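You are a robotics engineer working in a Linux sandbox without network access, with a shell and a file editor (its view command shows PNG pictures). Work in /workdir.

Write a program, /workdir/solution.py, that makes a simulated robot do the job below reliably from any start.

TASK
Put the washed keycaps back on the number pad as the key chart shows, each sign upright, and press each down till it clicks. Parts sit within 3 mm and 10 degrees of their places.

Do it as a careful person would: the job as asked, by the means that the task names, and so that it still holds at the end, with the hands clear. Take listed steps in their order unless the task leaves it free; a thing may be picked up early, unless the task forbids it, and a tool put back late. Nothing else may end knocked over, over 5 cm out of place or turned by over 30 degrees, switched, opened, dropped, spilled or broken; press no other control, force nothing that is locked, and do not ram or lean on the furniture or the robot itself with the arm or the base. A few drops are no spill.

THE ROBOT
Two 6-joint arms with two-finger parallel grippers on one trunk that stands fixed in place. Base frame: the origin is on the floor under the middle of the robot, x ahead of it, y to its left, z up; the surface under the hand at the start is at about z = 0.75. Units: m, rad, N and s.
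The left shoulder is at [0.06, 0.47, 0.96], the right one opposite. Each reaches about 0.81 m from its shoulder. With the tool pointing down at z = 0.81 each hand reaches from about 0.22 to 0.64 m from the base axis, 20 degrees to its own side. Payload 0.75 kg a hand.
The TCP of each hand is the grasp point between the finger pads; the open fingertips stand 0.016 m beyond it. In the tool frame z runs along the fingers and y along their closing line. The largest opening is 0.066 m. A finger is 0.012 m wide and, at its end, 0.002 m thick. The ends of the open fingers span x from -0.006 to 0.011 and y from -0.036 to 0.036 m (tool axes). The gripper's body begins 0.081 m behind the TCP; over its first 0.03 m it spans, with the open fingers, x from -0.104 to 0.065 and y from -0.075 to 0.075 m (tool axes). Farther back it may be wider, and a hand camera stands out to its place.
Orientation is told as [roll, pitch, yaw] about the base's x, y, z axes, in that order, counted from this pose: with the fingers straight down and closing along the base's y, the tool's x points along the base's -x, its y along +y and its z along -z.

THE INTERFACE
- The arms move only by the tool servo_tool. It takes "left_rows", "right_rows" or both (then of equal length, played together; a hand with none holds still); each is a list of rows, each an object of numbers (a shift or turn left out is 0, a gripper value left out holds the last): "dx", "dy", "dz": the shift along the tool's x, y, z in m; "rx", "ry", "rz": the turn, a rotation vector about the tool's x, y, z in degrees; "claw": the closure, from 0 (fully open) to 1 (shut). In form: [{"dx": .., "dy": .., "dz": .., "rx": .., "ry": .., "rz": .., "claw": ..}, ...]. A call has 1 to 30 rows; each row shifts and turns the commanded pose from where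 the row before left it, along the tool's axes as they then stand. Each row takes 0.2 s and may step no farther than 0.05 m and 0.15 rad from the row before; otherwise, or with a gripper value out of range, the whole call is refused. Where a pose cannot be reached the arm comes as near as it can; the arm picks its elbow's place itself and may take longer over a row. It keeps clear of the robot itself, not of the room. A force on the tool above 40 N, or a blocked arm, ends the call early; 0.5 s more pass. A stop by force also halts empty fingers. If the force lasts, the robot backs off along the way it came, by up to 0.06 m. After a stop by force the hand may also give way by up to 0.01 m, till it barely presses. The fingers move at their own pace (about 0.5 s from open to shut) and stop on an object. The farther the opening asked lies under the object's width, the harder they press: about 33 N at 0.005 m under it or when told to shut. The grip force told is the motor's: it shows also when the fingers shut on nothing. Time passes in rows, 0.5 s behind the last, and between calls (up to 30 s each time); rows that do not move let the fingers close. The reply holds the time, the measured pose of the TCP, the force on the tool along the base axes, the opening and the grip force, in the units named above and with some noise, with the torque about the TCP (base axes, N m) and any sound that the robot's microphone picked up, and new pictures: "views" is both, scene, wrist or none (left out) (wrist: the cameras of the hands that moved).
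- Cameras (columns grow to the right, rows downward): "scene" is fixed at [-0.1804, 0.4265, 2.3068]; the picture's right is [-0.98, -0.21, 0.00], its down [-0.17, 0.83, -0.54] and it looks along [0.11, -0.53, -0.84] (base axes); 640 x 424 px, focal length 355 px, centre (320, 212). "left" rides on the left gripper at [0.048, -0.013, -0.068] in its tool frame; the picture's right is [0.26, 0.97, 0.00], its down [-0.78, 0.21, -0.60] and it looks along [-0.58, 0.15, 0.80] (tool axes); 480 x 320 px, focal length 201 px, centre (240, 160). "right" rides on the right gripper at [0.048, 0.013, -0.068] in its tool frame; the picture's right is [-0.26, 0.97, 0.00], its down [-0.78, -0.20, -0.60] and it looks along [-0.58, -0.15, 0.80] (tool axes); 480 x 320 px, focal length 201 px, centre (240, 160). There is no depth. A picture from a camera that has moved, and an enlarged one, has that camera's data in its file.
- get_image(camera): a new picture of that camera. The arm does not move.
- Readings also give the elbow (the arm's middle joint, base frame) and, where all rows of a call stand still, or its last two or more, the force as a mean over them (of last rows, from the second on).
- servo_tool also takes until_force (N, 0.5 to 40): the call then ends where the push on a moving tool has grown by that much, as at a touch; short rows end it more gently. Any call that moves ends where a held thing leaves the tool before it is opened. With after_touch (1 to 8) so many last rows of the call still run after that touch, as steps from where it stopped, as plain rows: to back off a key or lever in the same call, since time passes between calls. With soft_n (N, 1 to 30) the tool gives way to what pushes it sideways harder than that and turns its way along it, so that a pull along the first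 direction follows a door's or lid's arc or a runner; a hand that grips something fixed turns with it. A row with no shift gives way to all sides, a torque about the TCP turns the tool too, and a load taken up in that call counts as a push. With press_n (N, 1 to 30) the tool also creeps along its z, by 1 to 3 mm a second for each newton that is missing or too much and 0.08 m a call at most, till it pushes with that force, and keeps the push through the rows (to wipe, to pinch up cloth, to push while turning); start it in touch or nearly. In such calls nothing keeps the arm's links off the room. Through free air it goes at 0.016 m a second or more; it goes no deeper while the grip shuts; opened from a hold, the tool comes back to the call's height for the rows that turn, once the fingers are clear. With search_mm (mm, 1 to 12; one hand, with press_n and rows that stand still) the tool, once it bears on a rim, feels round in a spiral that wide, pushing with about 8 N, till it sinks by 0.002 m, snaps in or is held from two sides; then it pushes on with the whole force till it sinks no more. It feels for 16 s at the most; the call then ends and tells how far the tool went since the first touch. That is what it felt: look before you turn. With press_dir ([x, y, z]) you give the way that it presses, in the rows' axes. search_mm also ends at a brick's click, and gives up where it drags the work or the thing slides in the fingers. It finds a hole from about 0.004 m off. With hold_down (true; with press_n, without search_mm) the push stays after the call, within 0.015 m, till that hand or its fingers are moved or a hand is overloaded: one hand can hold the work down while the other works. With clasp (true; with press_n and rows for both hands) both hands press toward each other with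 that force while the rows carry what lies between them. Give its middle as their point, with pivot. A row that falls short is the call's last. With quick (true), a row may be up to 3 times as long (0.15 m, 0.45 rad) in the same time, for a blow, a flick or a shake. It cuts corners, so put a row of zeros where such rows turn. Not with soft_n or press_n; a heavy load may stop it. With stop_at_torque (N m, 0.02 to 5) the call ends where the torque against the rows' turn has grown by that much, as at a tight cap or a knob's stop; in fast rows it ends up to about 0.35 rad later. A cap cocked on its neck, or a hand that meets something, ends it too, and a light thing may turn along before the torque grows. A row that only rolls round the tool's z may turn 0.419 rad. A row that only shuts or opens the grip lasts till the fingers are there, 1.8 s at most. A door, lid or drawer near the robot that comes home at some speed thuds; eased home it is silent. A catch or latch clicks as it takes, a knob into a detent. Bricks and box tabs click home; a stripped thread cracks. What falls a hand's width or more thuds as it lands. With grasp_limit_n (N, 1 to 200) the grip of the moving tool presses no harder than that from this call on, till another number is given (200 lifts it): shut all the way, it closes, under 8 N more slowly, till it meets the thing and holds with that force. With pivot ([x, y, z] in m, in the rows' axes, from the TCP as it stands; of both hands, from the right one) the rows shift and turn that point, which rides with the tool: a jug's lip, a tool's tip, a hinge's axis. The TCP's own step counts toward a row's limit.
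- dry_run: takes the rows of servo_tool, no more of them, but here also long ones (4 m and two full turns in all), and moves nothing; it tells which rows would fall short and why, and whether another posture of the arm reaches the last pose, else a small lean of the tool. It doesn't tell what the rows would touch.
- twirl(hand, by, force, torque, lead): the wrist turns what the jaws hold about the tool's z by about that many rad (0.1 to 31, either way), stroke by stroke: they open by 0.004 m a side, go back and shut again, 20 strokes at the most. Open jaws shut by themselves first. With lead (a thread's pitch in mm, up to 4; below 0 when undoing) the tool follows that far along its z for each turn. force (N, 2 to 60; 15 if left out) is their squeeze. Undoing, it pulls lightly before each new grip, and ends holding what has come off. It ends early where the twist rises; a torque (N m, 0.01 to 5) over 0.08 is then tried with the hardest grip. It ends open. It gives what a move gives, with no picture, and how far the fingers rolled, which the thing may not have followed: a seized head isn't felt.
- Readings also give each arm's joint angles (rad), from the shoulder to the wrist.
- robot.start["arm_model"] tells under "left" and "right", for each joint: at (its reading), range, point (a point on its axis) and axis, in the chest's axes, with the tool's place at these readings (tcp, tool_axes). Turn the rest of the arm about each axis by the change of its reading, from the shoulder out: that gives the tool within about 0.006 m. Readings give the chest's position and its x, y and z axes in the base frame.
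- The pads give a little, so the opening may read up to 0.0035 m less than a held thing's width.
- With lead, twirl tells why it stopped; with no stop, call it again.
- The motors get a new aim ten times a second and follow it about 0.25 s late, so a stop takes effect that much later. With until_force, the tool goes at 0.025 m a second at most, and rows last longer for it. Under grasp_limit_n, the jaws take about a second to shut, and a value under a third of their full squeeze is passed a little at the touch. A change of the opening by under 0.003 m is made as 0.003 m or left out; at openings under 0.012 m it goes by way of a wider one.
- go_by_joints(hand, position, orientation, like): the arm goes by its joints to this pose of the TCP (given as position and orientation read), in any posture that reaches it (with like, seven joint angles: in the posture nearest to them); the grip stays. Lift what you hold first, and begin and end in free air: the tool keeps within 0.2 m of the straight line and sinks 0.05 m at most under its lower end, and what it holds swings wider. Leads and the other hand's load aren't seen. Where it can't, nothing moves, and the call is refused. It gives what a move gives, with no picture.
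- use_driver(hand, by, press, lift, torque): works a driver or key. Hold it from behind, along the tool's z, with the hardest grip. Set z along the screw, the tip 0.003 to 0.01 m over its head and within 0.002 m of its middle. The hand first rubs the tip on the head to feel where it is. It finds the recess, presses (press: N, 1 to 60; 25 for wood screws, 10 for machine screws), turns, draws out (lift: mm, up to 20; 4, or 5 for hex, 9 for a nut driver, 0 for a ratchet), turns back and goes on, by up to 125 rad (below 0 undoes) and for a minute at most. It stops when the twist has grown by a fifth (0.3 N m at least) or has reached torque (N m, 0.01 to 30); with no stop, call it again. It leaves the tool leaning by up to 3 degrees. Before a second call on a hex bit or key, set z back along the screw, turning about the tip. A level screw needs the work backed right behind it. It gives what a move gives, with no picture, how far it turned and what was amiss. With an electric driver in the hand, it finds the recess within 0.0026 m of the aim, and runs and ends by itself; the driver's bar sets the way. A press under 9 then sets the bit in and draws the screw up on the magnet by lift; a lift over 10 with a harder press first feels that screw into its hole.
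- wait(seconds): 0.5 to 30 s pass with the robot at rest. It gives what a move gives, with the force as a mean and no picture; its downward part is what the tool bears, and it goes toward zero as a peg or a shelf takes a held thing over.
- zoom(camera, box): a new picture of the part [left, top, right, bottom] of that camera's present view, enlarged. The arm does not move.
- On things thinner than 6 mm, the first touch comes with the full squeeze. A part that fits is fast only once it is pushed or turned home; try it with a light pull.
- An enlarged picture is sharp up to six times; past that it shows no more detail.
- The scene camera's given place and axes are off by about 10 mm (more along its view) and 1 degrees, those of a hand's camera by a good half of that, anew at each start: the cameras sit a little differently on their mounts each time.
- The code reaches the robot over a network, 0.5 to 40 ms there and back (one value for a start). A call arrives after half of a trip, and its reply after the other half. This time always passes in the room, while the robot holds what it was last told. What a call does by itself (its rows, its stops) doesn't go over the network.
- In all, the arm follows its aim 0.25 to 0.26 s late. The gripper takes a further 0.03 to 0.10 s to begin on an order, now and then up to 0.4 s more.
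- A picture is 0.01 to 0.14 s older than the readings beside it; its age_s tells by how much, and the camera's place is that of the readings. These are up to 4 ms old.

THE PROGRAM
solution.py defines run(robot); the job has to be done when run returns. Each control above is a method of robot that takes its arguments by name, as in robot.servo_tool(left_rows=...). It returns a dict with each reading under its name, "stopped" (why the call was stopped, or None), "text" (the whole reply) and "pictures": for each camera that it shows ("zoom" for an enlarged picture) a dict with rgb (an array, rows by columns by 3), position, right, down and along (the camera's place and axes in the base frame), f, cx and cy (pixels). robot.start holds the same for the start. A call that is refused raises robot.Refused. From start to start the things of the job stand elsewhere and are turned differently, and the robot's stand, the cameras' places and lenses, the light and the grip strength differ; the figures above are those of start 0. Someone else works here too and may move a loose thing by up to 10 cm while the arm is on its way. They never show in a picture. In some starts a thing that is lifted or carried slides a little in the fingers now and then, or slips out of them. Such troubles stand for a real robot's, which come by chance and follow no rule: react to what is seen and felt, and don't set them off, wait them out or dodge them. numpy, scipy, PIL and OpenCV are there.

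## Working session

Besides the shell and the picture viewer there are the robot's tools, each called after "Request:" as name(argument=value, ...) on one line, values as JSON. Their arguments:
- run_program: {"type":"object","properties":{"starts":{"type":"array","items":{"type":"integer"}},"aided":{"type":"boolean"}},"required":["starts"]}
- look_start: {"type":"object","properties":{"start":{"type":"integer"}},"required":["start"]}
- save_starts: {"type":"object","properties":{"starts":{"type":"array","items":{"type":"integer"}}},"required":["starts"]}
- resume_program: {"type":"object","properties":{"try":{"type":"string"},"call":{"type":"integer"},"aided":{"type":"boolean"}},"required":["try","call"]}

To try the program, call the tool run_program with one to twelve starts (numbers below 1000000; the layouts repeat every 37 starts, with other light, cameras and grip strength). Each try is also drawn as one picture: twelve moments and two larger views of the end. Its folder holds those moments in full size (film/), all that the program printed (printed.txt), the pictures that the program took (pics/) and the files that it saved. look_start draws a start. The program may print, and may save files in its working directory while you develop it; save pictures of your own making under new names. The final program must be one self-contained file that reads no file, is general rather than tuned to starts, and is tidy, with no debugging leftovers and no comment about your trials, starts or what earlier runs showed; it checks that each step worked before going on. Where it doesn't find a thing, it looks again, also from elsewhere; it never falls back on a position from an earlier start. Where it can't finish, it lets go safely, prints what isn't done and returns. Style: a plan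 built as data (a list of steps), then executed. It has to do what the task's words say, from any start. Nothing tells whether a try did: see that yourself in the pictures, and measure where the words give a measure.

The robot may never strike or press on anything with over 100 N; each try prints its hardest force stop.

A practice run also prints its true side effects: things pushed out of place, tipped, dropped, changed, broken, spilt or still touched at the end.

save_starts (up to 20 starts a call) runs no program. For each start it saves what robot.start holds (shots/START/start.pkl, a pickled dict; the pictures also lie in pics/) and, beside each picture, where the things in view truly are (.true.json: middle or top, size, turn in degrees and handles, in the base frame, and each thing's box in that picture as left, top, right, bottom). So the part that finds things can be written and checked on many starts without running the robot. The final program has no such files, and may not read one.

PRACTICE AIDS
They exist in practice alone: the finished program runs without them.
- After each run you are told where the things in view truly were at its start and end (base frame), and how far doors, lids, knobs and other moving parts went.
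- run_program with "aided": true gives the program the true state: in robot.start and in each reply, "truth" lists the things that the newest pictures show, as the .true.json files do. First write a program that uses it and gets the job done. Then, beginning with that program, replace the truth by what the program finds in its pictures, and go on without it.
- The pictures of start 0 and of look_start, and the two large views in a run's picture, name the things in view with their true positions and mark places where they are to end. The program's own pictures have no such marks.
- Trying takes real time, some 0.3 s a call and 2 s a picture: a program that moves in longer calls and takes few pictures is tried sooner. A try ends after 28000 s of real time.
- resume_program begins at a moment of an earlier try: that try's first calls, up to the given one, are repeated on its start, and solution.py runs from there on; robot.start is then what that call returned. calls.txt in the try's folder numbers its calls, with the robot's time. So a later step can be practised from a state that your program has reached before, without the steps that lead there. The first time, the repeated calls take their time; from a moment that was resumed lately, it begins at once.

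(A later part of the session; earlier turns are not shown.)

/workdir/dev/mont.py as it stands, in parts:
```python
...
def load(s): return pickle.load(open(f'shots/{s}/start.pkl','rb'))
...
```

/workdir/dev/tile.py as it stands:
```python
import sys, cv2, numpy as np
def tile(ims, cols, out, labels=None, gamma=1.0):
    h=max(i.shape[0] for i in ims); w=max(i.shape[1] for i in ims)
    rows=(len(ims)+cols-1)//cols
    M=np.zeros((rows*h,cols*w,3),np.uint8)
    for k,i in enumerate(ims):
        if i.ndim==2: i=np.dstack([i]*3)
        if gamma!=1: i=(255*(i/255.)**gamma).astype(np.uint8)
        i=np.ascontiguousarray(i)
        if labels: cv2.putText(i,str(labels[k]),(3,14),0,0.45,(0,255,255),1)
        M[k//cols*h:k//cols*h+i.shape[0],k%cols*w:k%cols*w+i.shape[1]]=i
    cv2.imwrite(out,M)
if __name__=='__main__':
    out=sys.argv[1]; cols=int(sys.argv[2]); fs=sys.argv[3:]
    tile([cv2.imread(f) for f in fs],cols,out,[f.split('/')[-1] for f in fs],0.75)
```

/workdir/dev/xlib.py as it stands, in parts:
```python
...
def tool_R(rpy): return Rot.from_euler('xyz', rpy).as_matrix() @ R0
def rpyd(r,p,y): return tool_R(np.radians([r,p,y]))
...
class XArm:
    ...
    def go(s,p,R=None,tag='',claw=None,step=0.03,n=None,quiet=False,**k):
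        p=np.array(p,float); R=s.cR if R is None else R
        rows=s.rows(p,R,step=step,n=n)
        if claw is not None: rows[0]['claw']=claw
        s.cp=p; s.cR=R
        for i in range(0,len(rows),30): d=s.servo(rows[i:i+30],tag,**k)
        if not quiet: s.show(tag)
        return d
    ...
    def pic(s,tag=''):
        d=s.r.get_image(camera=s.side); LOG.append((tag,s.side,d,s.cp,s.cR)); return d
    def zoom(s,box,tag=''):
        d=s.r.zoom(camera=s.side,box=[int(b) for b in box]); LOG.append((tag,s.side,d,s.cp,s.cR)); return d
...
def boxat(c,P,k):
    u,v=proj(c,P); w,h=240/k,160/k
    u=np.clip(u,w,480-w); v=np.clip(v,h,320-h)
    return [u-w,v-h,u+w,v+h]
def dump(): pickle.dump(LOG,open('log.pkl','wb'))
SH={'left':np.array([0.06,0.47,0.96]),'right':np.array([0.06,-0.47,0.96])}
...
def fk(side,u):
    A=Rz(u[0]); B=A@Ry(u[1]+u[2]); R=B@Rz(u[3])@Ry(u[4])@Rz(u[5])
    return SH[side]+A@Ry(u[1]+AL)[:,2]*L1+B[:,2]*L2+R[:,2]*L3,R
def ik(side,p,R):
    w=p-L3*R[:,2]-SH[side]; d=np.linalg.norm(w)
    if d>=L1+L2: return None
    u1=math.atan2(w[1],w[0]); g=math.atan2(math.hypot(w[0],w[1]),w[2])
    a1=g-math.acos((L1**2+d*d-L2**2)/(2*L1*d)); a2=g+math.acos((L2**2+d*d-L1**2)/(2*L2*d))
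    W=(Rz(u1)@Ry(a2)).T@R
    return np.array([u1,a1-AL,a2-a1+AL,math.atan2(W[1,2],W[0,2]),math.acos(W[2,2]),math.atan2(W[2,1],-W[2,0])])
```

```bash
cd /workdir
cat > dev/x3.py <<'E'
CAPS={'right':[(0.608,-0.382),(0.548,-0.388),(0.347,-0.363),(0.384,-0.294),(0.495,-0.299),(0.602,-0.281),(0.449,-0.227),(0.528,-0.175)],
'left':[(0.425,0.090),(0.509,0.095),(0.606,0.092),(0.604,0.171),(0.513,0.179),(0.422,0.178),(0.426,0.256),(0.511,0.266),(0.601,0.263)]}
def safe(a,p,R,tag,**k):
    p=np.array(p,float)
    w=np.linalg.norm(p-L3*R[:,2]-SH[a.side])
    assert w<0.59,(tag,w)
    a.go(p,R,tag,quiet=True,**k)
    if 'short' in a.d['text'] or a.d['stopped']: print(tag,a.d['text'][-400:])
def run(robot):
    A={s:XArm(robot,s) for s in ('right','left')}
    a=A['right']; b=A['left']
    safe(b,[0.30,0.35,1.0],rpyd(0,0,0),'away')
    k=0
    for p,r in [([0.42,-0.10,0.93],(0,0,0)),([0.45,-0.10,0.86],(0,0,0)),([0.44,-0.12,0.84],(0,0,30)),([0.48,-0.16,0.85],(0,0,70)),([0.40,-0.08,0.87],(0,12,0)),([0.45,-0.08,0.83],(0,-25,0))]:
        safe(a,p,rpyd(*r),'pad')
        c=a.pic('pad')['pictures']['right']
        a.zoom(boxat(c,[0.535,-0.06,0.775],2),'padz')
        a.zoom(boxat(c,[0.502,-0.076,0.775],6),'padzz')
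    safe(a,[0.42,-0.1,0.90],rpyd(0,-20,0),'chart')
    c=a.pic('chart')['pictures']['right']; a.zoom(boxat(c,[0.78,-0.09,0.88],2),'chartz')
    for side in ('right','left'):
        a=A[side]
        for x,y in CAPS[side]:
            v=np.array([x,y])-SH[side][:2]; az=math.atan2(v[1],v[0]); r=np.linalg.norm(v)
            back=max(0.015,r-0.565)
            p=[x-back*math.cos(az),y-back*math.sin(az),0.83+max(0,back-0.03)*0.9]
            safe(a,p,rpyd(0,0,math.degrees(az)),'cap')
            c=a.pic('cap')['pictures'][side]
            a.zoom(boxat(c,[x,y,0.768],3),'capz')
        sg=1 if side=='left' else -1
        safe(a,[0.40,sg*0.15-0.06,0.86],rpyd(0,0,0),'tips')
        for claw in (0,0.6):
            a.go(a.cp,claw=claw,n=4,quiet=True)
            c=a.pic('tips')['pictures'][side]
            for s in (-1,1):
                a.zoom(boxat(c,a.p+a.R@[0.004,s*a.w/2,0.012],5),'tipz')
        safe(a,[0.30,sg*0.35,1.0],rpyd(0,0,0),'away',claw=0)
    dump()
E
cat dev/xlib.py dev/x3.py > solution.py
```

```text
(no output)
```

Request:
run_program(starts=[0], aided=true)

```text
start 0: the program ran to its end; ended at 55 s after 99 calls; force stops 0; side effects: none; picture: runs/006_start0/film.png
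truly, at the start (base frame, m): number pad middle [0.545, -0.06, 0.768], turned -90.0 degrees; keycap middle [0.422, 0.178, 0.764], turned -92.0 degrees; keycap middle [0.602, -0.281, 0.764], turned -84.0 degrees; keycap middle [0.426, 0.256, 0.764], turned -70.0 degrees; keycap middle [0.601, 0.263, 0.764], turned -85.0 degrees; keycap middle [0.509, 0.095, 0.764], turned -89.0 degrees; keycap middle [0.528, -0.175, 0.764], turned -92.0 degrees; keycap middle [0.425, 0.09, 0.764], turned -100.0 degrees; long keycap middle [0.606, 0.092, 0.764], turned -108.0 degrees; keycap middle [0.511, 0.266, 0.764], turned -82.0 degrees; keycap middle [0.513, 0.179, 0.764], turned -110.0 degrees; keycap middle [0.347, -0.363, 0.764], turned 113.0 degrees; keycap middle [0.608, -0.382, 0.764], turned -106.0 degrees; keycap middle [0.495, -0.299, 0.764], turned 98.0 degrees; long keycap middle [0.384, -0.294, 0.764], turned 85.0 degrees; long keycap middle [0.604, 0.171, 0.764], turned -71.0 degrees
truly, at the end (base frame, m): number pad middle [0.545, -0.06, 0.768], turned -90.0 degrees; keycap middle [0.422, 0.178, 0.764], turned -92.0 degrees; keycap middle [0.602, -0.281, 0.764], turned -84.0 degrees; keycap middle [0.426, 0.256, 0.764], turned -70.0 degrees; keycap middle [0.601, 0.263, 0.764], turned -85.0 degrees; keycap middle [0.509, 0.095, 0.764], turned -89.0 degrees; keycap middle [0.425, 0.09, 0.764], turned -100.0 degrees; long keycap middle [0.606, 0.092, 0.764], turned -108.0 degrees; keycap middle [0.511, 0.266, 0.764], turned -82.0 degrees; keycap middle [0.513, 0.179, 0.764], turned -110.0 degrees; keycap middle [0.548, -0.388, 0.764], turned -168.0 degrees; keycap middle [0.347, -0.363, 0.764], turned 113.0 degrees; keycap middle [0.608, -0.382, 0.764],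 turned -106.0 degrees; keycap middle [0.495, -0.299, 0.764], turned 98.0 degrees; long keycap middle [0.384, -0.294, 0.764], turned 85.0 degrees; long keycap middle [0.604, 0.171, 0.764], turned -71.0 degrees
truly, parts that move: spray trigger turns from 0 (shut) to 19 (open) degrees: -0 at the start, -0 to -0 on the way, -0 at the end
```

```bash
cd /workdir; cat > dev/lg.py <<'E'
import pickle,sys,glob,cv2,numpy as np
sys.path.insert(0,'/workdir/dev')
from tile import tile
def pics(run,*tags):
    L=pickle.load(open(glob.glob(f'/workdir/runs/{run}*')[0]+'/log.pkl','rb')); out=[]
    for t,s,d,cp,cR in L:
        if t in tags and d.get('pictures'):
            c=dict(list(d['pictures'].values())[0]); c['side']=s; c['tag']=t; out.append(c)
    return out
def show(cs,cols,out='a',gamma=0.8,scale=1):
    tile([cv2.resize(c['rgb'][:,:,::-1],None,fx=scale,fy=scale,interpolation=cv2.INTER_AREA) for c in cs],cols,f'/workdir/view/{out}.png',list(range(len(cs))),gamma)
E
python3 -c "
from dev.lg import *
show(pics('006','capz'),5,'a',scale=0.7)
show(pics('006','padzz','tipz','chartz'),4,'b',scale=0.8)
"
```

```text
(no output)
```

View /workdir/view/a.png

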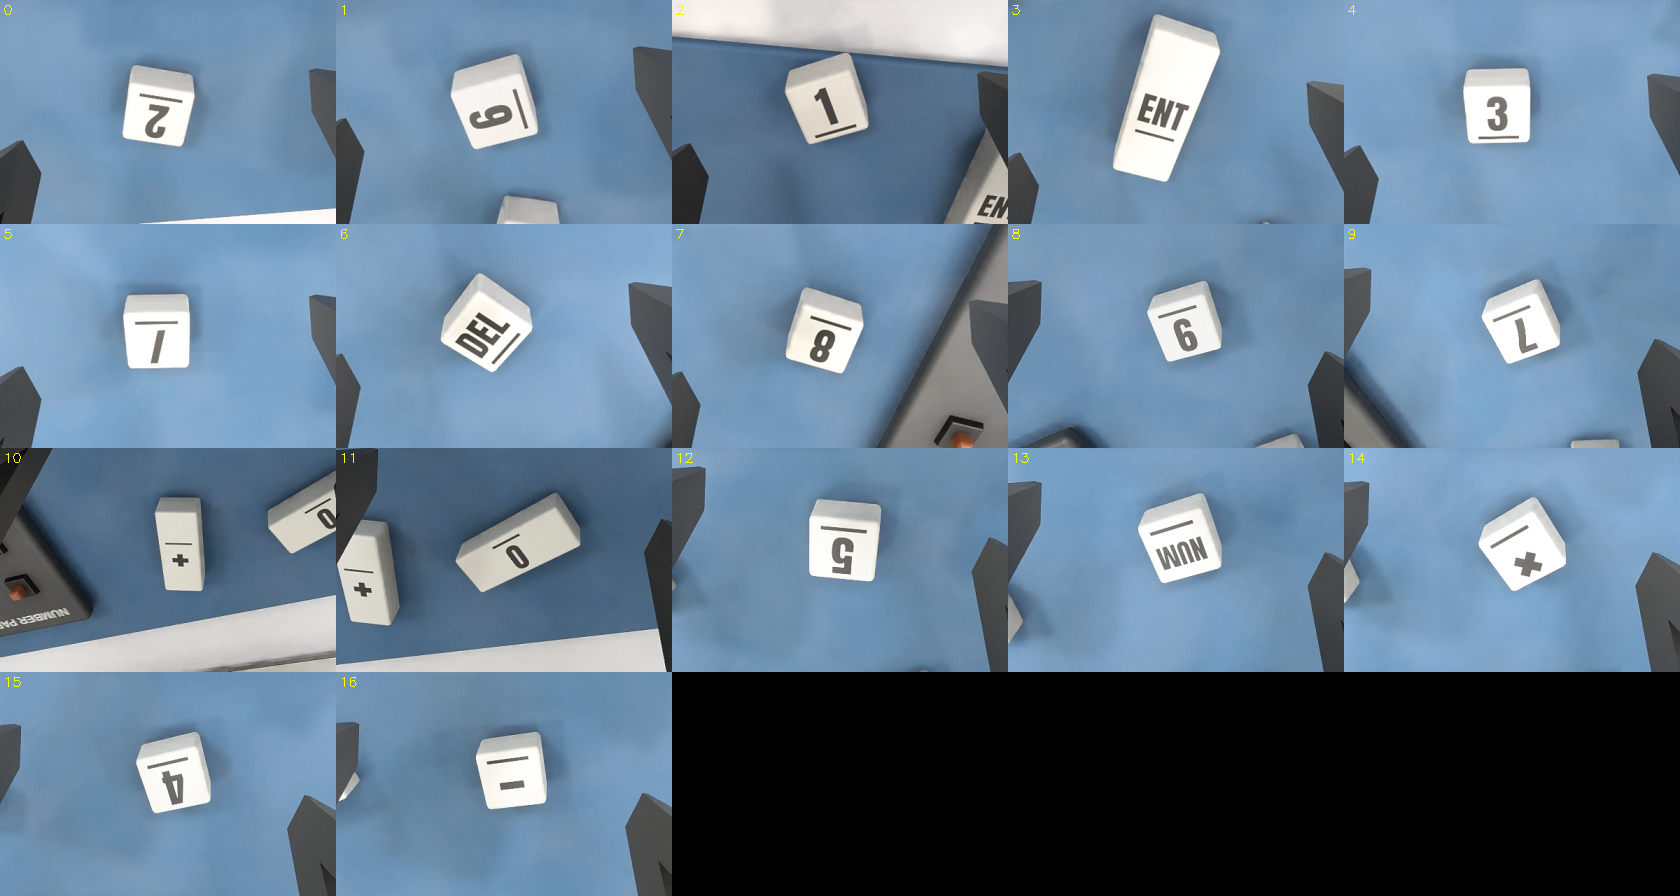

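View /workdir/view/b.png

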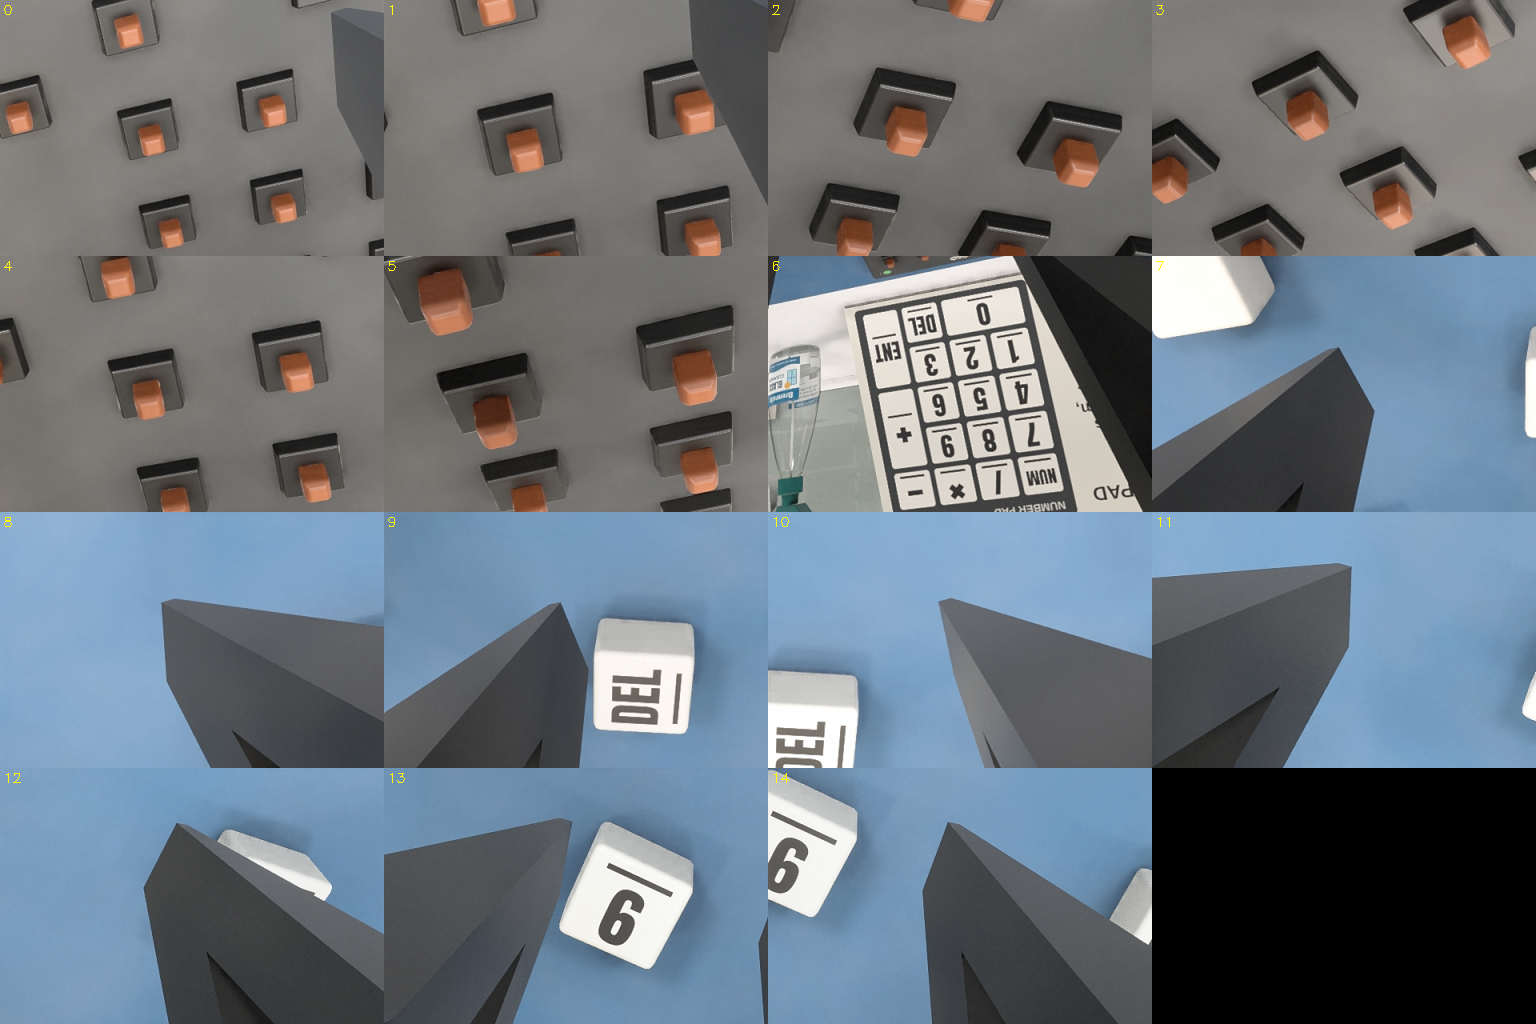

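```bash
cd /workdir; cat > dev/g1.py <<'E'
import sys; sys.path.insert(0,'/workdir')
from dev.lg import *
from scipy.optimize import least_squares
from scipy.spatial.transform import Rotation as Rot
np.set_printoptions(precision=4,suppress=True,linewidth=150)
def camT(c):
    T=np.eye(4); T[:3,:3]=Rot.from_matrix(np.array([c['right'],c['down'],c['along']]).T).as_matrix(); T[:3,3]=c['position']; return T
def se(v):
    T=np.eye(4); T[:3,:3]=Rot.from_rotvec(v[3:6]).as_matrix(); T[:3,3]=v[:3]; return T
def pj(c,T,P,f=1,k=0):
    X=np.asarray(P)@T[:3,:3].T+T[:3,3]; x=X[...,:2]/X[...,2:]
    x=x*(1+k*(x**2).sum(-1,keepdims=True))
    return x*c['f']*f+[c['cx']-0.5,c['cy']-0.5]
G=[(c,r) for r in range(4) for c in range(3)]+[(3,0),(3,1.5),(3,3.5),(0.5,4),(2,4)]
ST=np.array([[(c-1.5)*.033,(2-r)*.033,0] for c,r in G])
def blobs(c):
    im=cv2.GaussianBlur(c['rgb'].astype(np.float32),(0,0),0.6)
    red=(im[...,0]-im[...,1])/(im[...,0]+im[...,1]+20)
    n,lab,st,cen=cv2.connectedComponentsWithStats((red>0.12).astype(np.uint8))
    return cen[1:][st[1:,4]>10],st[1:][st[1:,4]>10]
if __name__=='__main__':
  cs=pics('006','pad','padz'); Tp=se([0.535,-0.06,0.778,0,0,-np.pi/2]); data=[]
  for c in cs:
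    B,st=blobs(c); T0=np.linalg.inv(camT(c))@Tp
    ok=(st[:,0]>0)&(st[:,1]>0)&(st[:,0]+st[:,2]<480)&(st[:,1]+st[:,3]<320); B=B[ok]
    best=None
    for dx in np.arange(-.024,.025,.004):
      for dy in np.arange(-.024,.025,.004):
        T=T0@se([dx,dy,0,0,0,0]); D=np.linalg.norm(pj(c,T,ST)[:,None]-B,axis=2); s=np.minimum(D.min(0),c['f']/15).sum()
        if best is None or s<best[0]: best=(s,T)
    T=best[1]
    for it in range(4):
        D=np.linalg.norm(pj(c,T,ST)[:,None]-B,axis=2); idx=D.argmin(0)
        r=least_squares(lambda v:(pj(c,T@se(v),ST[idx])-B).ravel(),np.zeros(6),loss='soft_l1',f_scale=0.5); T=T@se(r.x)
    e=np.linalg.norm(pj(c,T,ST[idx])-B,axis=1); W=camT(c)@T
    print(c['tag'],len(B),'res',np.round(np.median(e),2),np.round(e.max(),2),'pos',W[:3,3],'rot',np.degrees(Rot.from_matrix(W[:3,:3]@Tp[:3,:3].T).as_rotvec()))
    g=e<1.5; data.append((c,T,idx[g],B[g]))
  def res(x): return np.concatenate([(pj(c,T@se(x[2+6*i:8+6*i]),ST[idx],x[0],x[1])-B).ravel() for i,(c,T,idx,B) in enumerate(data)])
  x0=np.zeros(2+6*len(data)); x0[0]=1; r=least_squares(res,x0); print('f,k',r.x[:2],np.std(r.fun),np.std(res(x0)))
  pickle.dump(data,open('dev/padviews.pkl','wb'))
E
python3 dev/g1.py
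```

```text
pad 15 res 0.19 0.27 pos [ 0.5378 -0.0706  0.7698] rot [-0.9837  2.1262 -0.0491]
padz 15 res 0.13 0.31 pos [ 0.5371 -0.0708  0.7703] rot [-1.1054  2.0547 -0.0322]
pad 14 res 0.13 0.33 pos [ 0.5389 -0.0703  0.7707] rot [-1.1298  2.1405 -0.1636]
padz 14 res 0.13 0.31 pos [ 0.539  -0.0703  0.7705] rot [-1.2122  2.0551 -0.182 ]
pad 17 res 0.17 0.85 pos [ 0.5404 -0.0679  0.7707] rot [-1.07    1.9153 -0.0787]
padz 17 res 0.16 2.15 pos [ 0.5402 -0.068   0.771 ] rot [-1.102   1.9382 -0.0418]
pad 16 res 0.13 0.3 pos [ 0.5394 -0.0662  0.772 ] rot [-1.0997  2.615   0.2805]
padz 16 res 0.13 0.28 pos [ 0.5394 -0.0658  0.7719] rot [-0.9336  2.3174  0.0449]
pad 17 res 0.13 0.29 pos [ 0.537  -0.0698  0.7718] rot [-1.1272  2.1671 -0.163 ]
padz 17 res 0.1 0.34 pos [ 0.5372 -0.0698  0.7719] rot [-1.2244  2.0504 -0.1121]
pad 14 res 0.58 4.05 pos [ 0.5438 -0.0749  0.7717] rot [-1.855   0.8298 -1.0002]
padz 15 res 0.56 5.14 pos [ 0.5438 -0.075   0.7714] rot [-1.8499  0.9383 -1.0646]
f,k [0.9946 0.0041] 0.17564940901180337 0.1922789742071461
```

```bash
cd /workdir; cat > dev/g2.py <<'E'
from g1 import *
from scipy.spatial import ConvexHull
data=pickle.load(open('dev/padviews.pkl','rb'))
zz=pics('006','padzz')
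def hull_dist(pts,Q):
    h=ConvexHull(pts); return (Q@h.equations[:,:2].T+h.equations[:,2]).max(1)
obs=[]
for i in range(5):
    c=zz[i]; T=data[2*i+1][1]
    im=cv2.GaussianBlur(c['rgb'].astype(np.float32),(0,0),0.6); red=(im[...,0]-im[...,1])/(im[...,0]+im[...,1]+20)
    for cn in cv2.findContours((red>0.14).astype(np.uint8),cv2.RETR_EXTERNAL,cv2.CHAIN_APPROX_NONE)[0]:
        cn=cn[:,0].astype(float)
        if len(cn)<60 or cn.min()<2 or cn[:,0].max()>477 or cn[:,1].max()>317: continue
        k=np.linalg.norm(pj(c,T,ST)-cn.mean(0),axis=1).argmin(); obs.append((c,T,k,cn[::2]))
def stem(x):
    w,z0,z1,ch,cz=x[:5]
    return np.array([[a*h,b*h,z] for a in(-1,1) for b in(-1,1) for h,z in((w/2,z0),(w/2,z1-cz),(w/2-ch,z1))])
def res(x): return np.concatenate([hull_dist(pj(c,T,ST[k]+stem(x)),cn)+.5 for c,T,k,cn in obs])
r=least_squares(res,[.006,-.003,.003,.001,.001],x_scale=1e-3,loss='soft_l1'); print('stem',r.x*1e3,np.median(abs(r.fun)),len(obs))
def rect(c,T,z,x0,x1,y0,y1,s):
    X,Y=np.meshgrid(np.arange(x0,x1,s),np.arange(y1,y0,-s)); uv=pj(c,T,np.dstack([X,Y,X*0+z])).astype(np.float32)
    return cv2.remap(c['rgb'],uv[...,0],uv[...,1],cv2.INTER_LINEAR)
# plate outline: blue / not-blue boundary in several views
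pts=[]
for i in (0,2,4,6,8):
    c,T=data[i][:2]; im=c['rgb'].astype(np.float32); b=(im[...,2]-im[...,0])/(im[...,2]+im[...,0]+10); g=im.mean(2)
    m=((b<0.13)&(g>35)).astype(np.uint8)
    for cn in cv2.findContours((b>0.13).astype(np.uint8),cv2.RETR_LIST,cv2.CHAIN_APPROX_NONE)[0]:
        cn=cn[:,0].astype(float)
        box=np.array([[a*.075,y,z] for a in(-1,1) for y in(-.088,.108) for z in(-.022,-.008)])
        d=hull_dist(pj(c,T,box),cn); 
        if (abs(d)<7).sum()>20: pts.append((c,T,cn[abs(d)<7]))
def res(x): return np.concatenate([hull_dist(pj(c,T,np.array([[a*x[0],y,z] for a in(-1,1) for y in x[1:3] for z in x[3:5]])),cn)-.5 for c,T,cn in pts])
r=least_squares(res,[.075,-.088,.108,-.022,-.008],x_scale=1e-3,loss='cauchy',f_scale=.5); print('plate',r.x*1e3,np.median(abs(r.fun)))
ims=[rect(*data[i][:2],z,-.09,.09,-.10,.12,.0005)[:,:,::-1] for i,z in((1,-.007),(7,-.007),(9,-.007))]
tile(ims,3,'view/a.png',None,.7)
E
python3 dev/g2.py
```

```text
stem [ 5.8585 -3.2077  4.2004  1.4139  1.4881] 0.6220535312637594 16
plate [ 73.8946 -88.9476 105.5592 -15.1525  -8.9486] 0.49481141891806146
```

View /workdir/view/a.png

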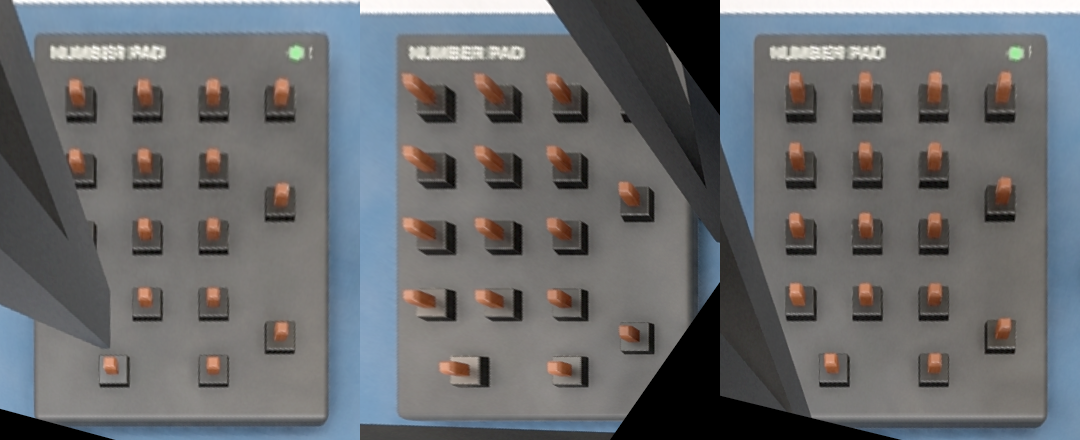

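```bash
cd /workdir
cat > dev/g3.py <<'E'
from g1 import *
from scipy.spatial import ConvexHull
from skimg import contours
def hull_dist(pts,Q):
    h=ConvexHull(pts); return (Q@h.equations[:,:2].T+h.equations[:,2]).max(1)
cs=pics('006','capz')
N=['2','6','1','ENT','3','/','DEL','8','9','7','+','0','5','NUM','x','4','-']
XY=[(0.608,-0.382,-106),(0.548,-0.388,-168),(0.347,-0.363,113),(0.384,-0.294,85),(0.495,-0.299,98),(0.602,-0.281,-84),(0.449,-0.227,161),(0.528,-0.175,-92),(0.425,0.090,-100),(0.509,0.095,-89),(0.606,0.092,-108),(0.604,0.171,-71),(0.513,0.179,-110),(0.422,0.178,-92),(0.426,0.256,-70),(0.511,0.266,-82),(0.601,0.263,-85)]
def ext(n): return (.0165,0) if n=='0' else (0,.0165) if n in('+','ENT') else (0,0)
def body(n,s):
    wt,h,r=s[:3]; ex,ey=ext(n)
    return np.array([[a*(w-r+ex),b*(w-r+ey),z] for a in(-1,1) for b in(-1,1) for w,z in((.011,-h+r),(wt,-r))])
def line(s): return np.array([[a*s[3],s[4]+b*s[5],0] for a in(-1,1) for b in(-1,1)])
s0=np.array([.0105,.016,.001,.007,-.007,.0005]); obs=[]
for c,n,(x,y,yaw) in zip(cs,N,XY):
    T=np.linalg.inv(camT(c))@se([x,y,.772,0,0,np.radians(yaw)])
    im=c['rgb'].astype(np.float32); R=im[...,0]
    k,lab,st,cen=cv2.connectedComponentsWithStats(((im[...,0]>im[...,2]*.85)&(R>90)).astype(np.uint8))
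    j=min([j for j in range(1,k) if 3000<st[j,4]<40000],key=lambda j:np.linalg.norm(cen[j]-[240,160]))
    m=(lab==j).astype(np.uint8); cn=cv2.findContours(m,0,1)[0]; cv2.fillPoly(m,[cv2.convexHull(np.vstack(cn))],1)
    ring=(cv2.dilate(m,np.ones((7,7)))>0)
    bl=cv2.GaussianBlur(R-0.8*im[...,2],(0,0),.5); lv=(np.median(bl[m>0])+np.median(bl[ring&(m==0)]))/2
    S=contours(bl,lv); edge=ring&(cv2.erode(m,np.ones((7,7)))==0); S=S[edge[S[:,1].round().astype(int),S[:,0].round().astype(int)]][::3]
    ctr=pj(c,T,[0,0,-.008]); z=(T@[0,0,-.008,1])[2]; T[:2,3]+=(S.mean(0)-ctr)*z/c['f']
    def rs(T,s): return hull_dist(pj(c,T,body(n,s)),S)-s[2]*c['f']/T[2,3]
    r=least_squares(lambda v:np.r_[rs(T@se(v),s0),v[3:5]*30],np.zeros(6),x_scale=[1e-3]*3+[.02]*3,loss='soft_l1'); T=T@se(r.x)
    g=im.mean(2); inner=cv2.erode(m,np.ones((7,7)))>0; w=np.percentile(g[inner],80); d=np.percentile(g[inner],2)
    U=contours(g,(w+d)/2); U=U[inner[U[:,1].round().astype(int),U[:,0].round().astype(int)]]
    ray=np.c_[(U-[c['cx']-.5,c['cy']-.5])/c['f'],np.ones(len(U))]@T[:3,:3]; o=-T[:3,:3].T@T[:3,3]; P=o-ray*(o[2]/ray[:,2:])
    sel=(P[:,1]<-.0052)&(P[:,1]>-.0093)&(abs(P[:,0])<.0085); U=U[sel]; P=P[sel]
    print(n,len(S),len(U),np.round(np.median(abs(r.fun)),2),P.min(0)[:2]*1e3,P.max(0)[:2]*1e3)
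    obs.append([c,n,T,S,U])
def res1(o,s,v):
    c,n,T,S,U=o; T=T@se(v)
    return np.r_[hull_dist(pj(c,T,body(n,s)),S)-s[2]*c['f']/T[2,3],hull_dist(pj(c,T,line(s)),U)]
s=s0.copy()
from scipy.sparse import lil_matrix
x0=np.r_[s0,np.zeros(6*len(obs))]; sp=lil_matrix((sum(len(o[3])+len(o[4]) for o in obs),len(x0))); sp[:,:6]=1; a=0
for i,o in enumerate(obs): b=a+len(o[3])+len(o[4]); sp[a:b,6+6*i:12+6*i]=1; a=b
r=least_squares(lambda x:np.concatenate([res1(o,x[:6],x[6+6*i:12+6*i]) for i,o in enumerate(obs)]),x0,jac_sparsity=sp,x_scale='jac',loss='soft_l1',f_scale=.3,max_nfev=60)
print(r.x[:6]*1e3,np.median(abs(r.fun))); out={}; ims=[]
for i,o in enumerate(obs):
    c,n=o[:2]; T=o[2]@se(r.x[6+6*i:12+6*i]); W=camT(c)@T; out[n]=(c,T)
    print(n,(W[:3,3]-[*XY[i][:2],.772])*1e3,np.degrees(W[:2,2]),np.round(np.degrees(np.arctan2(W[1,0],W[0,0]))-XY[i][2],1))
    X,Y=np.meshgrid(np.arange(-79.5,80)*.00015,-np.arange(-79.5,80)*.00015); uv=pj(c,T,np.dstack([X,Y,X*0])).astype(np.float32)
    ims.append(cv2.remap(c['rgb'],uv[...,0],uv[...,1],cv2.INTER_CUBIC)[:,:,::-1])
pickle.dump(out,open('dev/capviews.pkl','wb')); tile(ims,6,'view/a.png')
E
cat > dev/skimg.py <<'E'
import numpy as np
def contours(g,lv):
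    a=g-lv; out=[]
    y,x=np.nonzero(a[:,:-1]*a[:,1:]<0); out.append(np.c_[x+a[y,x]/(a[y,x]-a[y,x+1]),y])
    y,x=np.nonzero(a[:-1]*a[1:]<0); out.append(np.c_[x,y+a[y,x]/(a[y,x]-a[y+1,x])])
    return np.vstack(out)
E
time python3 dev/g3.py
```

```text
2 146 152 0.24 [-6.6595 -7.6869] [ 7.6988 -6.5386]
6 173 174 0.18 [-7.2495 -8.8237] [ 6.7684 -5.2044]
1 41 46 3.84 [-4.9159 -7.7961] [ 6.2143 -5.2178]
ENT 262 152 0.14 [-7.4689 -8.2359] [ 6.8089 -6.9097]
3 136 151 0.25 [-6.7399 -8.793 ] [ 6.7727 -5.2358]
/ 134 132 0.3 [-7.6239 -7.5287] [ 6.4958 -6.3903]
DEL 182 170 0.13 [-6.9884 -8.2071] [ 7.0766 -7.1254]
8 156 164 0.16 [-6.812  -8.2003] [ 7.5305 -7.0378]
9 147 150 0.1 [-7.3526 -8.4279] [ 7.0007 -7.1791]
7 154 156 0.13 [-7.3262 -8.4808] [ 6.9558 -7.2227]
+ 138 82 0.14 [-7.3989 -9.2612] [ 6.9255 -8.0484]
0 219 134 0.14 [-7.9051 -8.7766] [ 6.627  -5.2212]
5 147 156 0.26 [-7.6674 -7.7689] [ 6.7251 -6.4875]
NUM 165 170 0.13 [-7.3728 -8.4122] [ 6.9696 -7.1462]
x 172 178 0.11 [-7.202  -8.4381] [ 7.0577 -7.2022]
4 148 154 0.16 [-7.4001 -8.2531] [ 6.9519 -6.9723]
- 141 144 0.16 [-7.5734 -8.3426] [ 6.8352 -7.0404]
[11.1401 16.0755  1.6914  7.2311 -7.981   0.5671] 0.13046511170525932
2 [ 1.401  -4.4834 -4.0093] [ 3.7535 -0.6431] -0.6
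6 [ 0.1958 -3.0626 -2.9819] [ 3.5917 -0.4708] -0.7
1 [ 40.234   68.8653 -13.0122] [-2.9753 19.8017] -14.7
ENT [ 1.1483 -4.8413 -1.2393] [ 3.6023 -0.3098] 0.3
3 [ 2.2121 -4.9101 -2.721 ] [4.5895 0.8713] -0.2
/ [ 2.5779 -3.9121 -2.9261] [3.6566 0.256 ] -0.4
DEL [ 1.0867 -5.7316 -3.2232] [3.537  1.2294] -0.3
8 [ 3.7832 -5.4769 -2.9832] [3.3101 0.9556] 0.0
9 [  2.5834   0.9422 -11.7686] [-1.2241 -4.4101] -1.8
7 [  2.5652   2.3479 -10.147 ] [-0.8886 -4.5605] -1.1
+ [  4.1648   3.526  -12.0826] [-1.2926 -4.118 ] -0.1
0 [  2.0221   3.8045 -10.3746] [-0.572  -4.2648] -0.2
5 [-0.1313  0.1853 -9.6625] [-0.5606 -4.6734] -1.5
NUM [ -0.4683   1.5851 -10.1816] [-0.5203 -4.1708] -2.4
x [ 0.8571  2.7945 -8.3875] [ 0.2274 -4.0279] -2.6
4 [ 2.2511  1.3823 -8.7102] [ 0.3878 -4.3252] -2.0
- [ 1.6369  2.0514 -9.0603] [ 0.4087 -4.7805] -1.2
real	0m2.701s
user	0m2.758s
sys	0m0.116s
```

View /workdir/view/a.png

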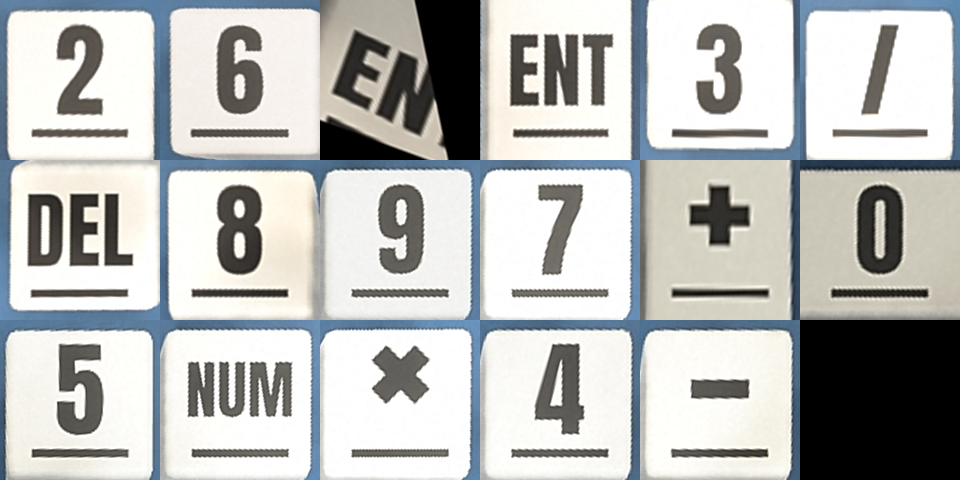

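```bash
cd /workdir; python3 - <<'E'
s=open('dev/g3.py').read()
s=s.replace("im=c['rgb'].astype(np.float32); R=im[...,0]","im=c['rgb'].astype(np.float32)\n    if n=='1':\n        cut=np.zeros(im.shape[:2],np.uint8); cv2.fillPoly(cut,[np.array([[0,0],[479,0],[479,100],[0,59]])],1); im[cut>0]=im[120,100]\n    R=im[...,0]")
s=s.replace("[::3]\n","[::3]\n    if n=='1': S=S[S[:,1]>59+S[:,0]*41/479+3]\n")
s=s.replace("wt,h,r=s[:3];","wt,h,r=.011,.016,s[2];")
s+='''
from skimg import contours
polys={}; ims=[]
for n,(c,T) in out.items():
    X,Y=np.meshgrid(np.arange(-200,201)*.00005,-np.arange(-200,201)*.00005); uv=pj(c,T,np.dstack([X,Y,X*0])).astype(np.float32)
    g=cv2.GaussianBlur(cv2.remap(c['rgb'].astype(np.float32).mean(2),uv[...,0],uv[...,1],cv2.INTER_CUBIC),(0,0),2.2)
    box=(abs(X)<.0088)&(Y>-.0063)&(Y<.009); w=np.percentile(g[box],75); d=np.percentile(g[box],3)
    m=((g<(w+d)/2)&box).astype(np.uint8); P=[]
    for cn in cv2.findContours(m,cv2.RETR_LIST,cv2.CHAIN_APPROX_NONE)[0]:
        if cv2.contourArea(cn)<150: continue
        a=cv2.approxPolyDP(cn,2.6,True)[:,0]; P.append(np.c_[np.round((a[:,0]-200)/2),np.round((200-a[:,1])/2)].astype(int))
    polys[n]=P; im=np.full((200,200),255,np.uint8); cv2.fillPoly(im,[np.c_[p[:,0]+100,100-p[:,1]] for p in P],0); ims.append(im)
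    print(n,sum(map(len,P)),np.vstack(P).min(0),np.vstack(P).max(0),end='; ')
pickle.dump(polys,open('dev/polys.pkl','wb')); tile(ims,9,'view/b.png')
'''
open('dev/g3.py','w').write(s)
E
python3 dev/g3.py | tail -19 | cut -c1-900 | sed -n '1p;4p;19p'
cat > dev/a3.py <<'E'
exec(open('dev/xlib.py').read())
def jac(s,u):
    p,R=fk(s,u); J=np.zeros((6,6))
    for j in range(6):
        v=u.copy(); v[j]+=1e-6; p2,R2=fk(s,v); J[:3,j]=(p2-p)/1e-6; J[3:,j]=Rot.from_matrix(R2@R.T).as_rotvec()/1e-6
    return J
for run in ('005_start0','005_start38'):
  L=pickle.load(open(f'runs/{run}/log.pkl','rb')); E=[];Tq=[]
  for t,s,d,cp,cR in L:
    if s!='right' or cp is None or t in('big','over'): continue
    um=ik(s,np.array(d[s+'_position']),tool_R(d[s+'_orientation'])); uc=ik(s,cp,cR)
    E.append(um-uc); Tq.append(jac(s,um).T@np.r_[d[s+'_ft_force'],d[s+'_torque']])
  E=np.array(E);Tq=np.array(Tq)
  for j in range(6):
    k,b=np.polyfit(E[:,j],Tq[:,j],1); print(j,'K',round(k,1),'zero at',round(-b/k*1e3,1),'corr',round(np.corrcoef(E[:,j],Tq[:,j])[0,1],2),'tau range',np.percentile(Tq[:,j],[3,97]))
E
python3 dev/a3.py
```

```text
[10.5    16.      1.5088  7.0594 -6.8733  1.5079] 0.3885654421658842
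1 [-1.0801 -4.2987 -2.9296] [2.8696 0.3473] 0.2
2 35 [-72 -62] [70 88]; 6 39 [-34 -50] [34 82]; 1 11 [-24 -53] [20 80]; ENT 51 [-76 -38] [78 68]; 3 40 [-35 -55] [32 72]; / 8 [-28 -52] [27 82]; DEL 47 [-77 -38] [78 68]; 8 45 [-32 -52] [34 81]; 9 39 [-32 -50] [35 82]; 7 17 [-32 -52] [33 82]; + 22 [-45  -8] [43 80]; 0 26 [-34 -50] [34 82]; 5 34 [-34 -52] [35 83]; NUM 59 [-78 -26] [76 56]; x 23 [-42  -4] [42 80]; 4 23 [-38 -51] [36 84]; - 9 [-44   2] [43 30]; 
0 K 37.0 zero at -0.9 corr 0.24 tau range [-0.5265  0.4986]
1 K 45.3 zero at 3.7 corr 0.5 tau range [-1.6275  2.2873]
2 K 201.7 zero at -1.0 corr 0.57 tau range [-3.4136  3.176 ]
3 K 9.2 zero at 3.6 corr 0.26 tau range [-0.1922  0.192 ]
4 K 77.6 zero at 6.6 corr 0.29 tau range [-2.4736  1.799 ]
5 K 3.0 zero at -1.6 corr 0.3 tau range [-0.0664  0.0642]
0 K 63.3 zero at -0.7 corr 0.5 tau range [-0.5181  0.6115]
1 K 46.3 zero at 2.6 corr 0.56 tau range [-1.4008  2.1589]
2 K 177.4 zero at -1.2 corr 0.53 tau range [-3.0661  3.0582]
3 K 4.0 zero at -3.1 corr 0.1 tau range [-0.1854  0.242 ]
4 K 73.7 zero at 6.2 corr 0.31 tau range [-2.2281  1.8682]
5 K 3.8 zero at -1.7 corr 0.35 tau range [-0.063   0.0731]
```

View /workdir/view/b.png

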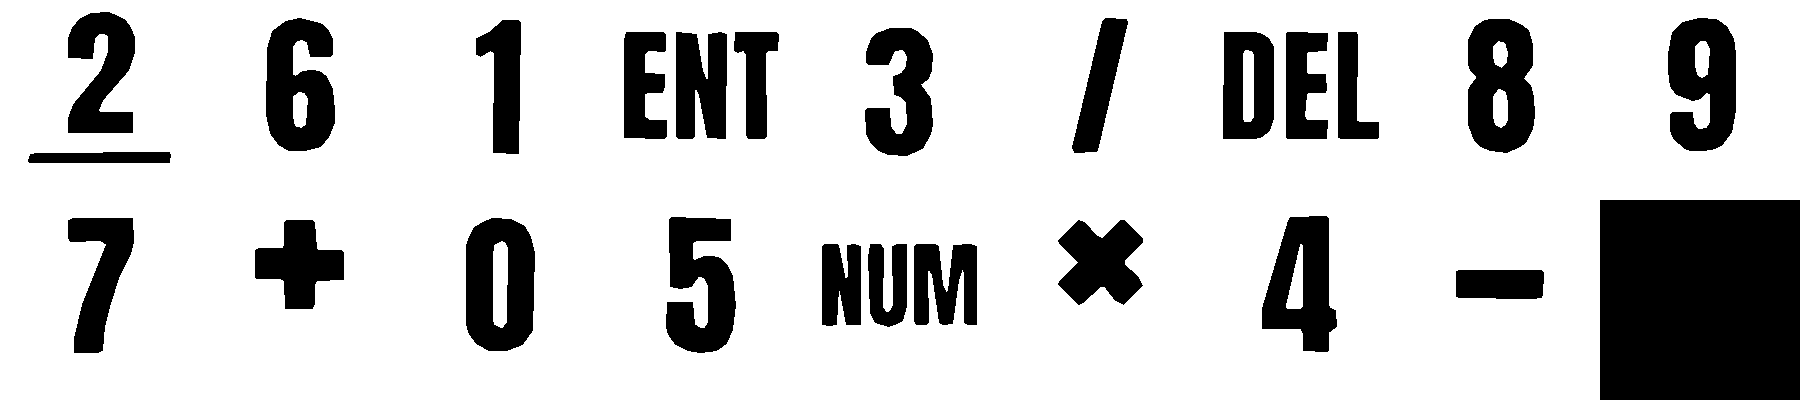

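```bash
cd /workdir; python3 - <<'E'
s=open('dev/g3.py').read()
s=s.replace("s0=np.array([.0105,.016,.001,.007,-.007,.0005])","s0=np.array([.0105,.016,.0016,.00715,-.008,.00057])")
s=s.replace("sel=(P[:,1]<-.0052)&(P[:,1]>-.0093)&(abs(P[:,0])<.0085); U=U[sel]; P=P[sel]",
"""k2,lb,st2,ce=cv2.connectedComponentsWithStats(((g<(w+d)/2)&inner).astype(np.uint8))
    jj=min([j for j in range(1,k2) if st2[j,4]>40],key=lambda j:np.linalg.norm(ce[j]-pj(c,T,[0,-.008,0])))
    near=cv2.dilate((lb==jj).astype(np.uint8),np.ones((5,5)))>0
    sel=near[U[:,1].round().astype(int),U[:,0].round().astype(int)]; U=U[sel]; P=P[sel]""")
s=s.replace("r=least_squares(lambda x:np.concatenate([res1","""for i,o in enumerate(obs): x0[6+6*i:12+6*i]=least_squares(lambda v:res1(o,s0,v),np.zeros(6),x_scale=[1e-3]*3+[.02]*3,loss='soft_l1',f_scale=.3).x
r=least_squares(lambda x:np.concatenate([res1""")
open('dev/g3.py','w').write(s)
E
python3 dev/g3.py | tail -19 | cut -c1-900
```

```text
[10.5    16.      1.652   7.192  -7.9439  0.5613] 0.12250775266760883
2 [ 1.1299 -4.3082 -3.3914] [3.7326 0.3522] -1.0
6 [-0.177  -3.0259 -2.2437] [ 3.2835 -0.3221] -0.6
1 [-0.9349 -4.202  -2.7004] [4.3369 1.0643] 0.0
ENT [ 1.0639 -4.7423 -1.0334] [3.4132 0.1438] 0.2
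3 [ 1.5405 -4.9663 -1.6995] [3.1394 0.8046] -0.3
/ [ 2.1182 -3.9003 -2.0007] [3.3213 0.5167] -0.5
DEL [ 0.7434 -5.8595 -2.5136] [3.1794 0.9398] -0.3
8 [ 3.4019 -5.5526 -2.1672] [3.0119 0.8623] 0.1
9 [  2.2274   1.1482 -10.8255] [-1.4787 -4.1659] -1.8
7 [ 2.176   2.5189 -9.2501] [-1.1849 -4.3487] -1.2
+ [  3.7712   3.6533 -11.5759] [-1.4551 -4.234 ] -0.0
0 [ 1.653   3.8667 -9.7282] [-0.8705 -4.4716] -0.2
5 [-0.4782  0.1718 -9.0444] [-1.2642 -5.621 ] -1.0
NUM [-0.7999  1.7226 -9.3661] [-0.8126 -4.013 ] -2.4
x [ 0.4774  2.8826 -7.5496] [-0.1182 -3.909 ] -2.6
4 [ 1.8563  1.4241 -7.8454] [ 0.0645 -4.2214] -2.1
- [ 1.2396  2.0712 -8.1879] [ 0.0924 -4.6819] -1.2
2 34 [-34 -52] [36 82]; 6 39 [-34 -50] [34 81]; 1 10 [-24 -51] [20 84]; ENT 56 [-76 -38] [78 68]; 3 44 [-35 -52] [32 80]; / 7 [-27 -51] [27 81]; DEL 49 [-77 -38] [78 68]; 8 42 [-32 -52] [33 80]; 9 40 [-32 -50] [35 82]; 7 19 [-32 -52] [34 82]; + 22 [-46  -8] [43 80]; 0 26 [-34 -50] [33 81]; 5 36 [-36 -52] [34 82]; NUM 56 [-78 -26] [76 56]; x 23 [-42  -5] [42 80]; 4 23 [-38 -51] [36 83]; - 7 [-43   2] [43 30]; 
```

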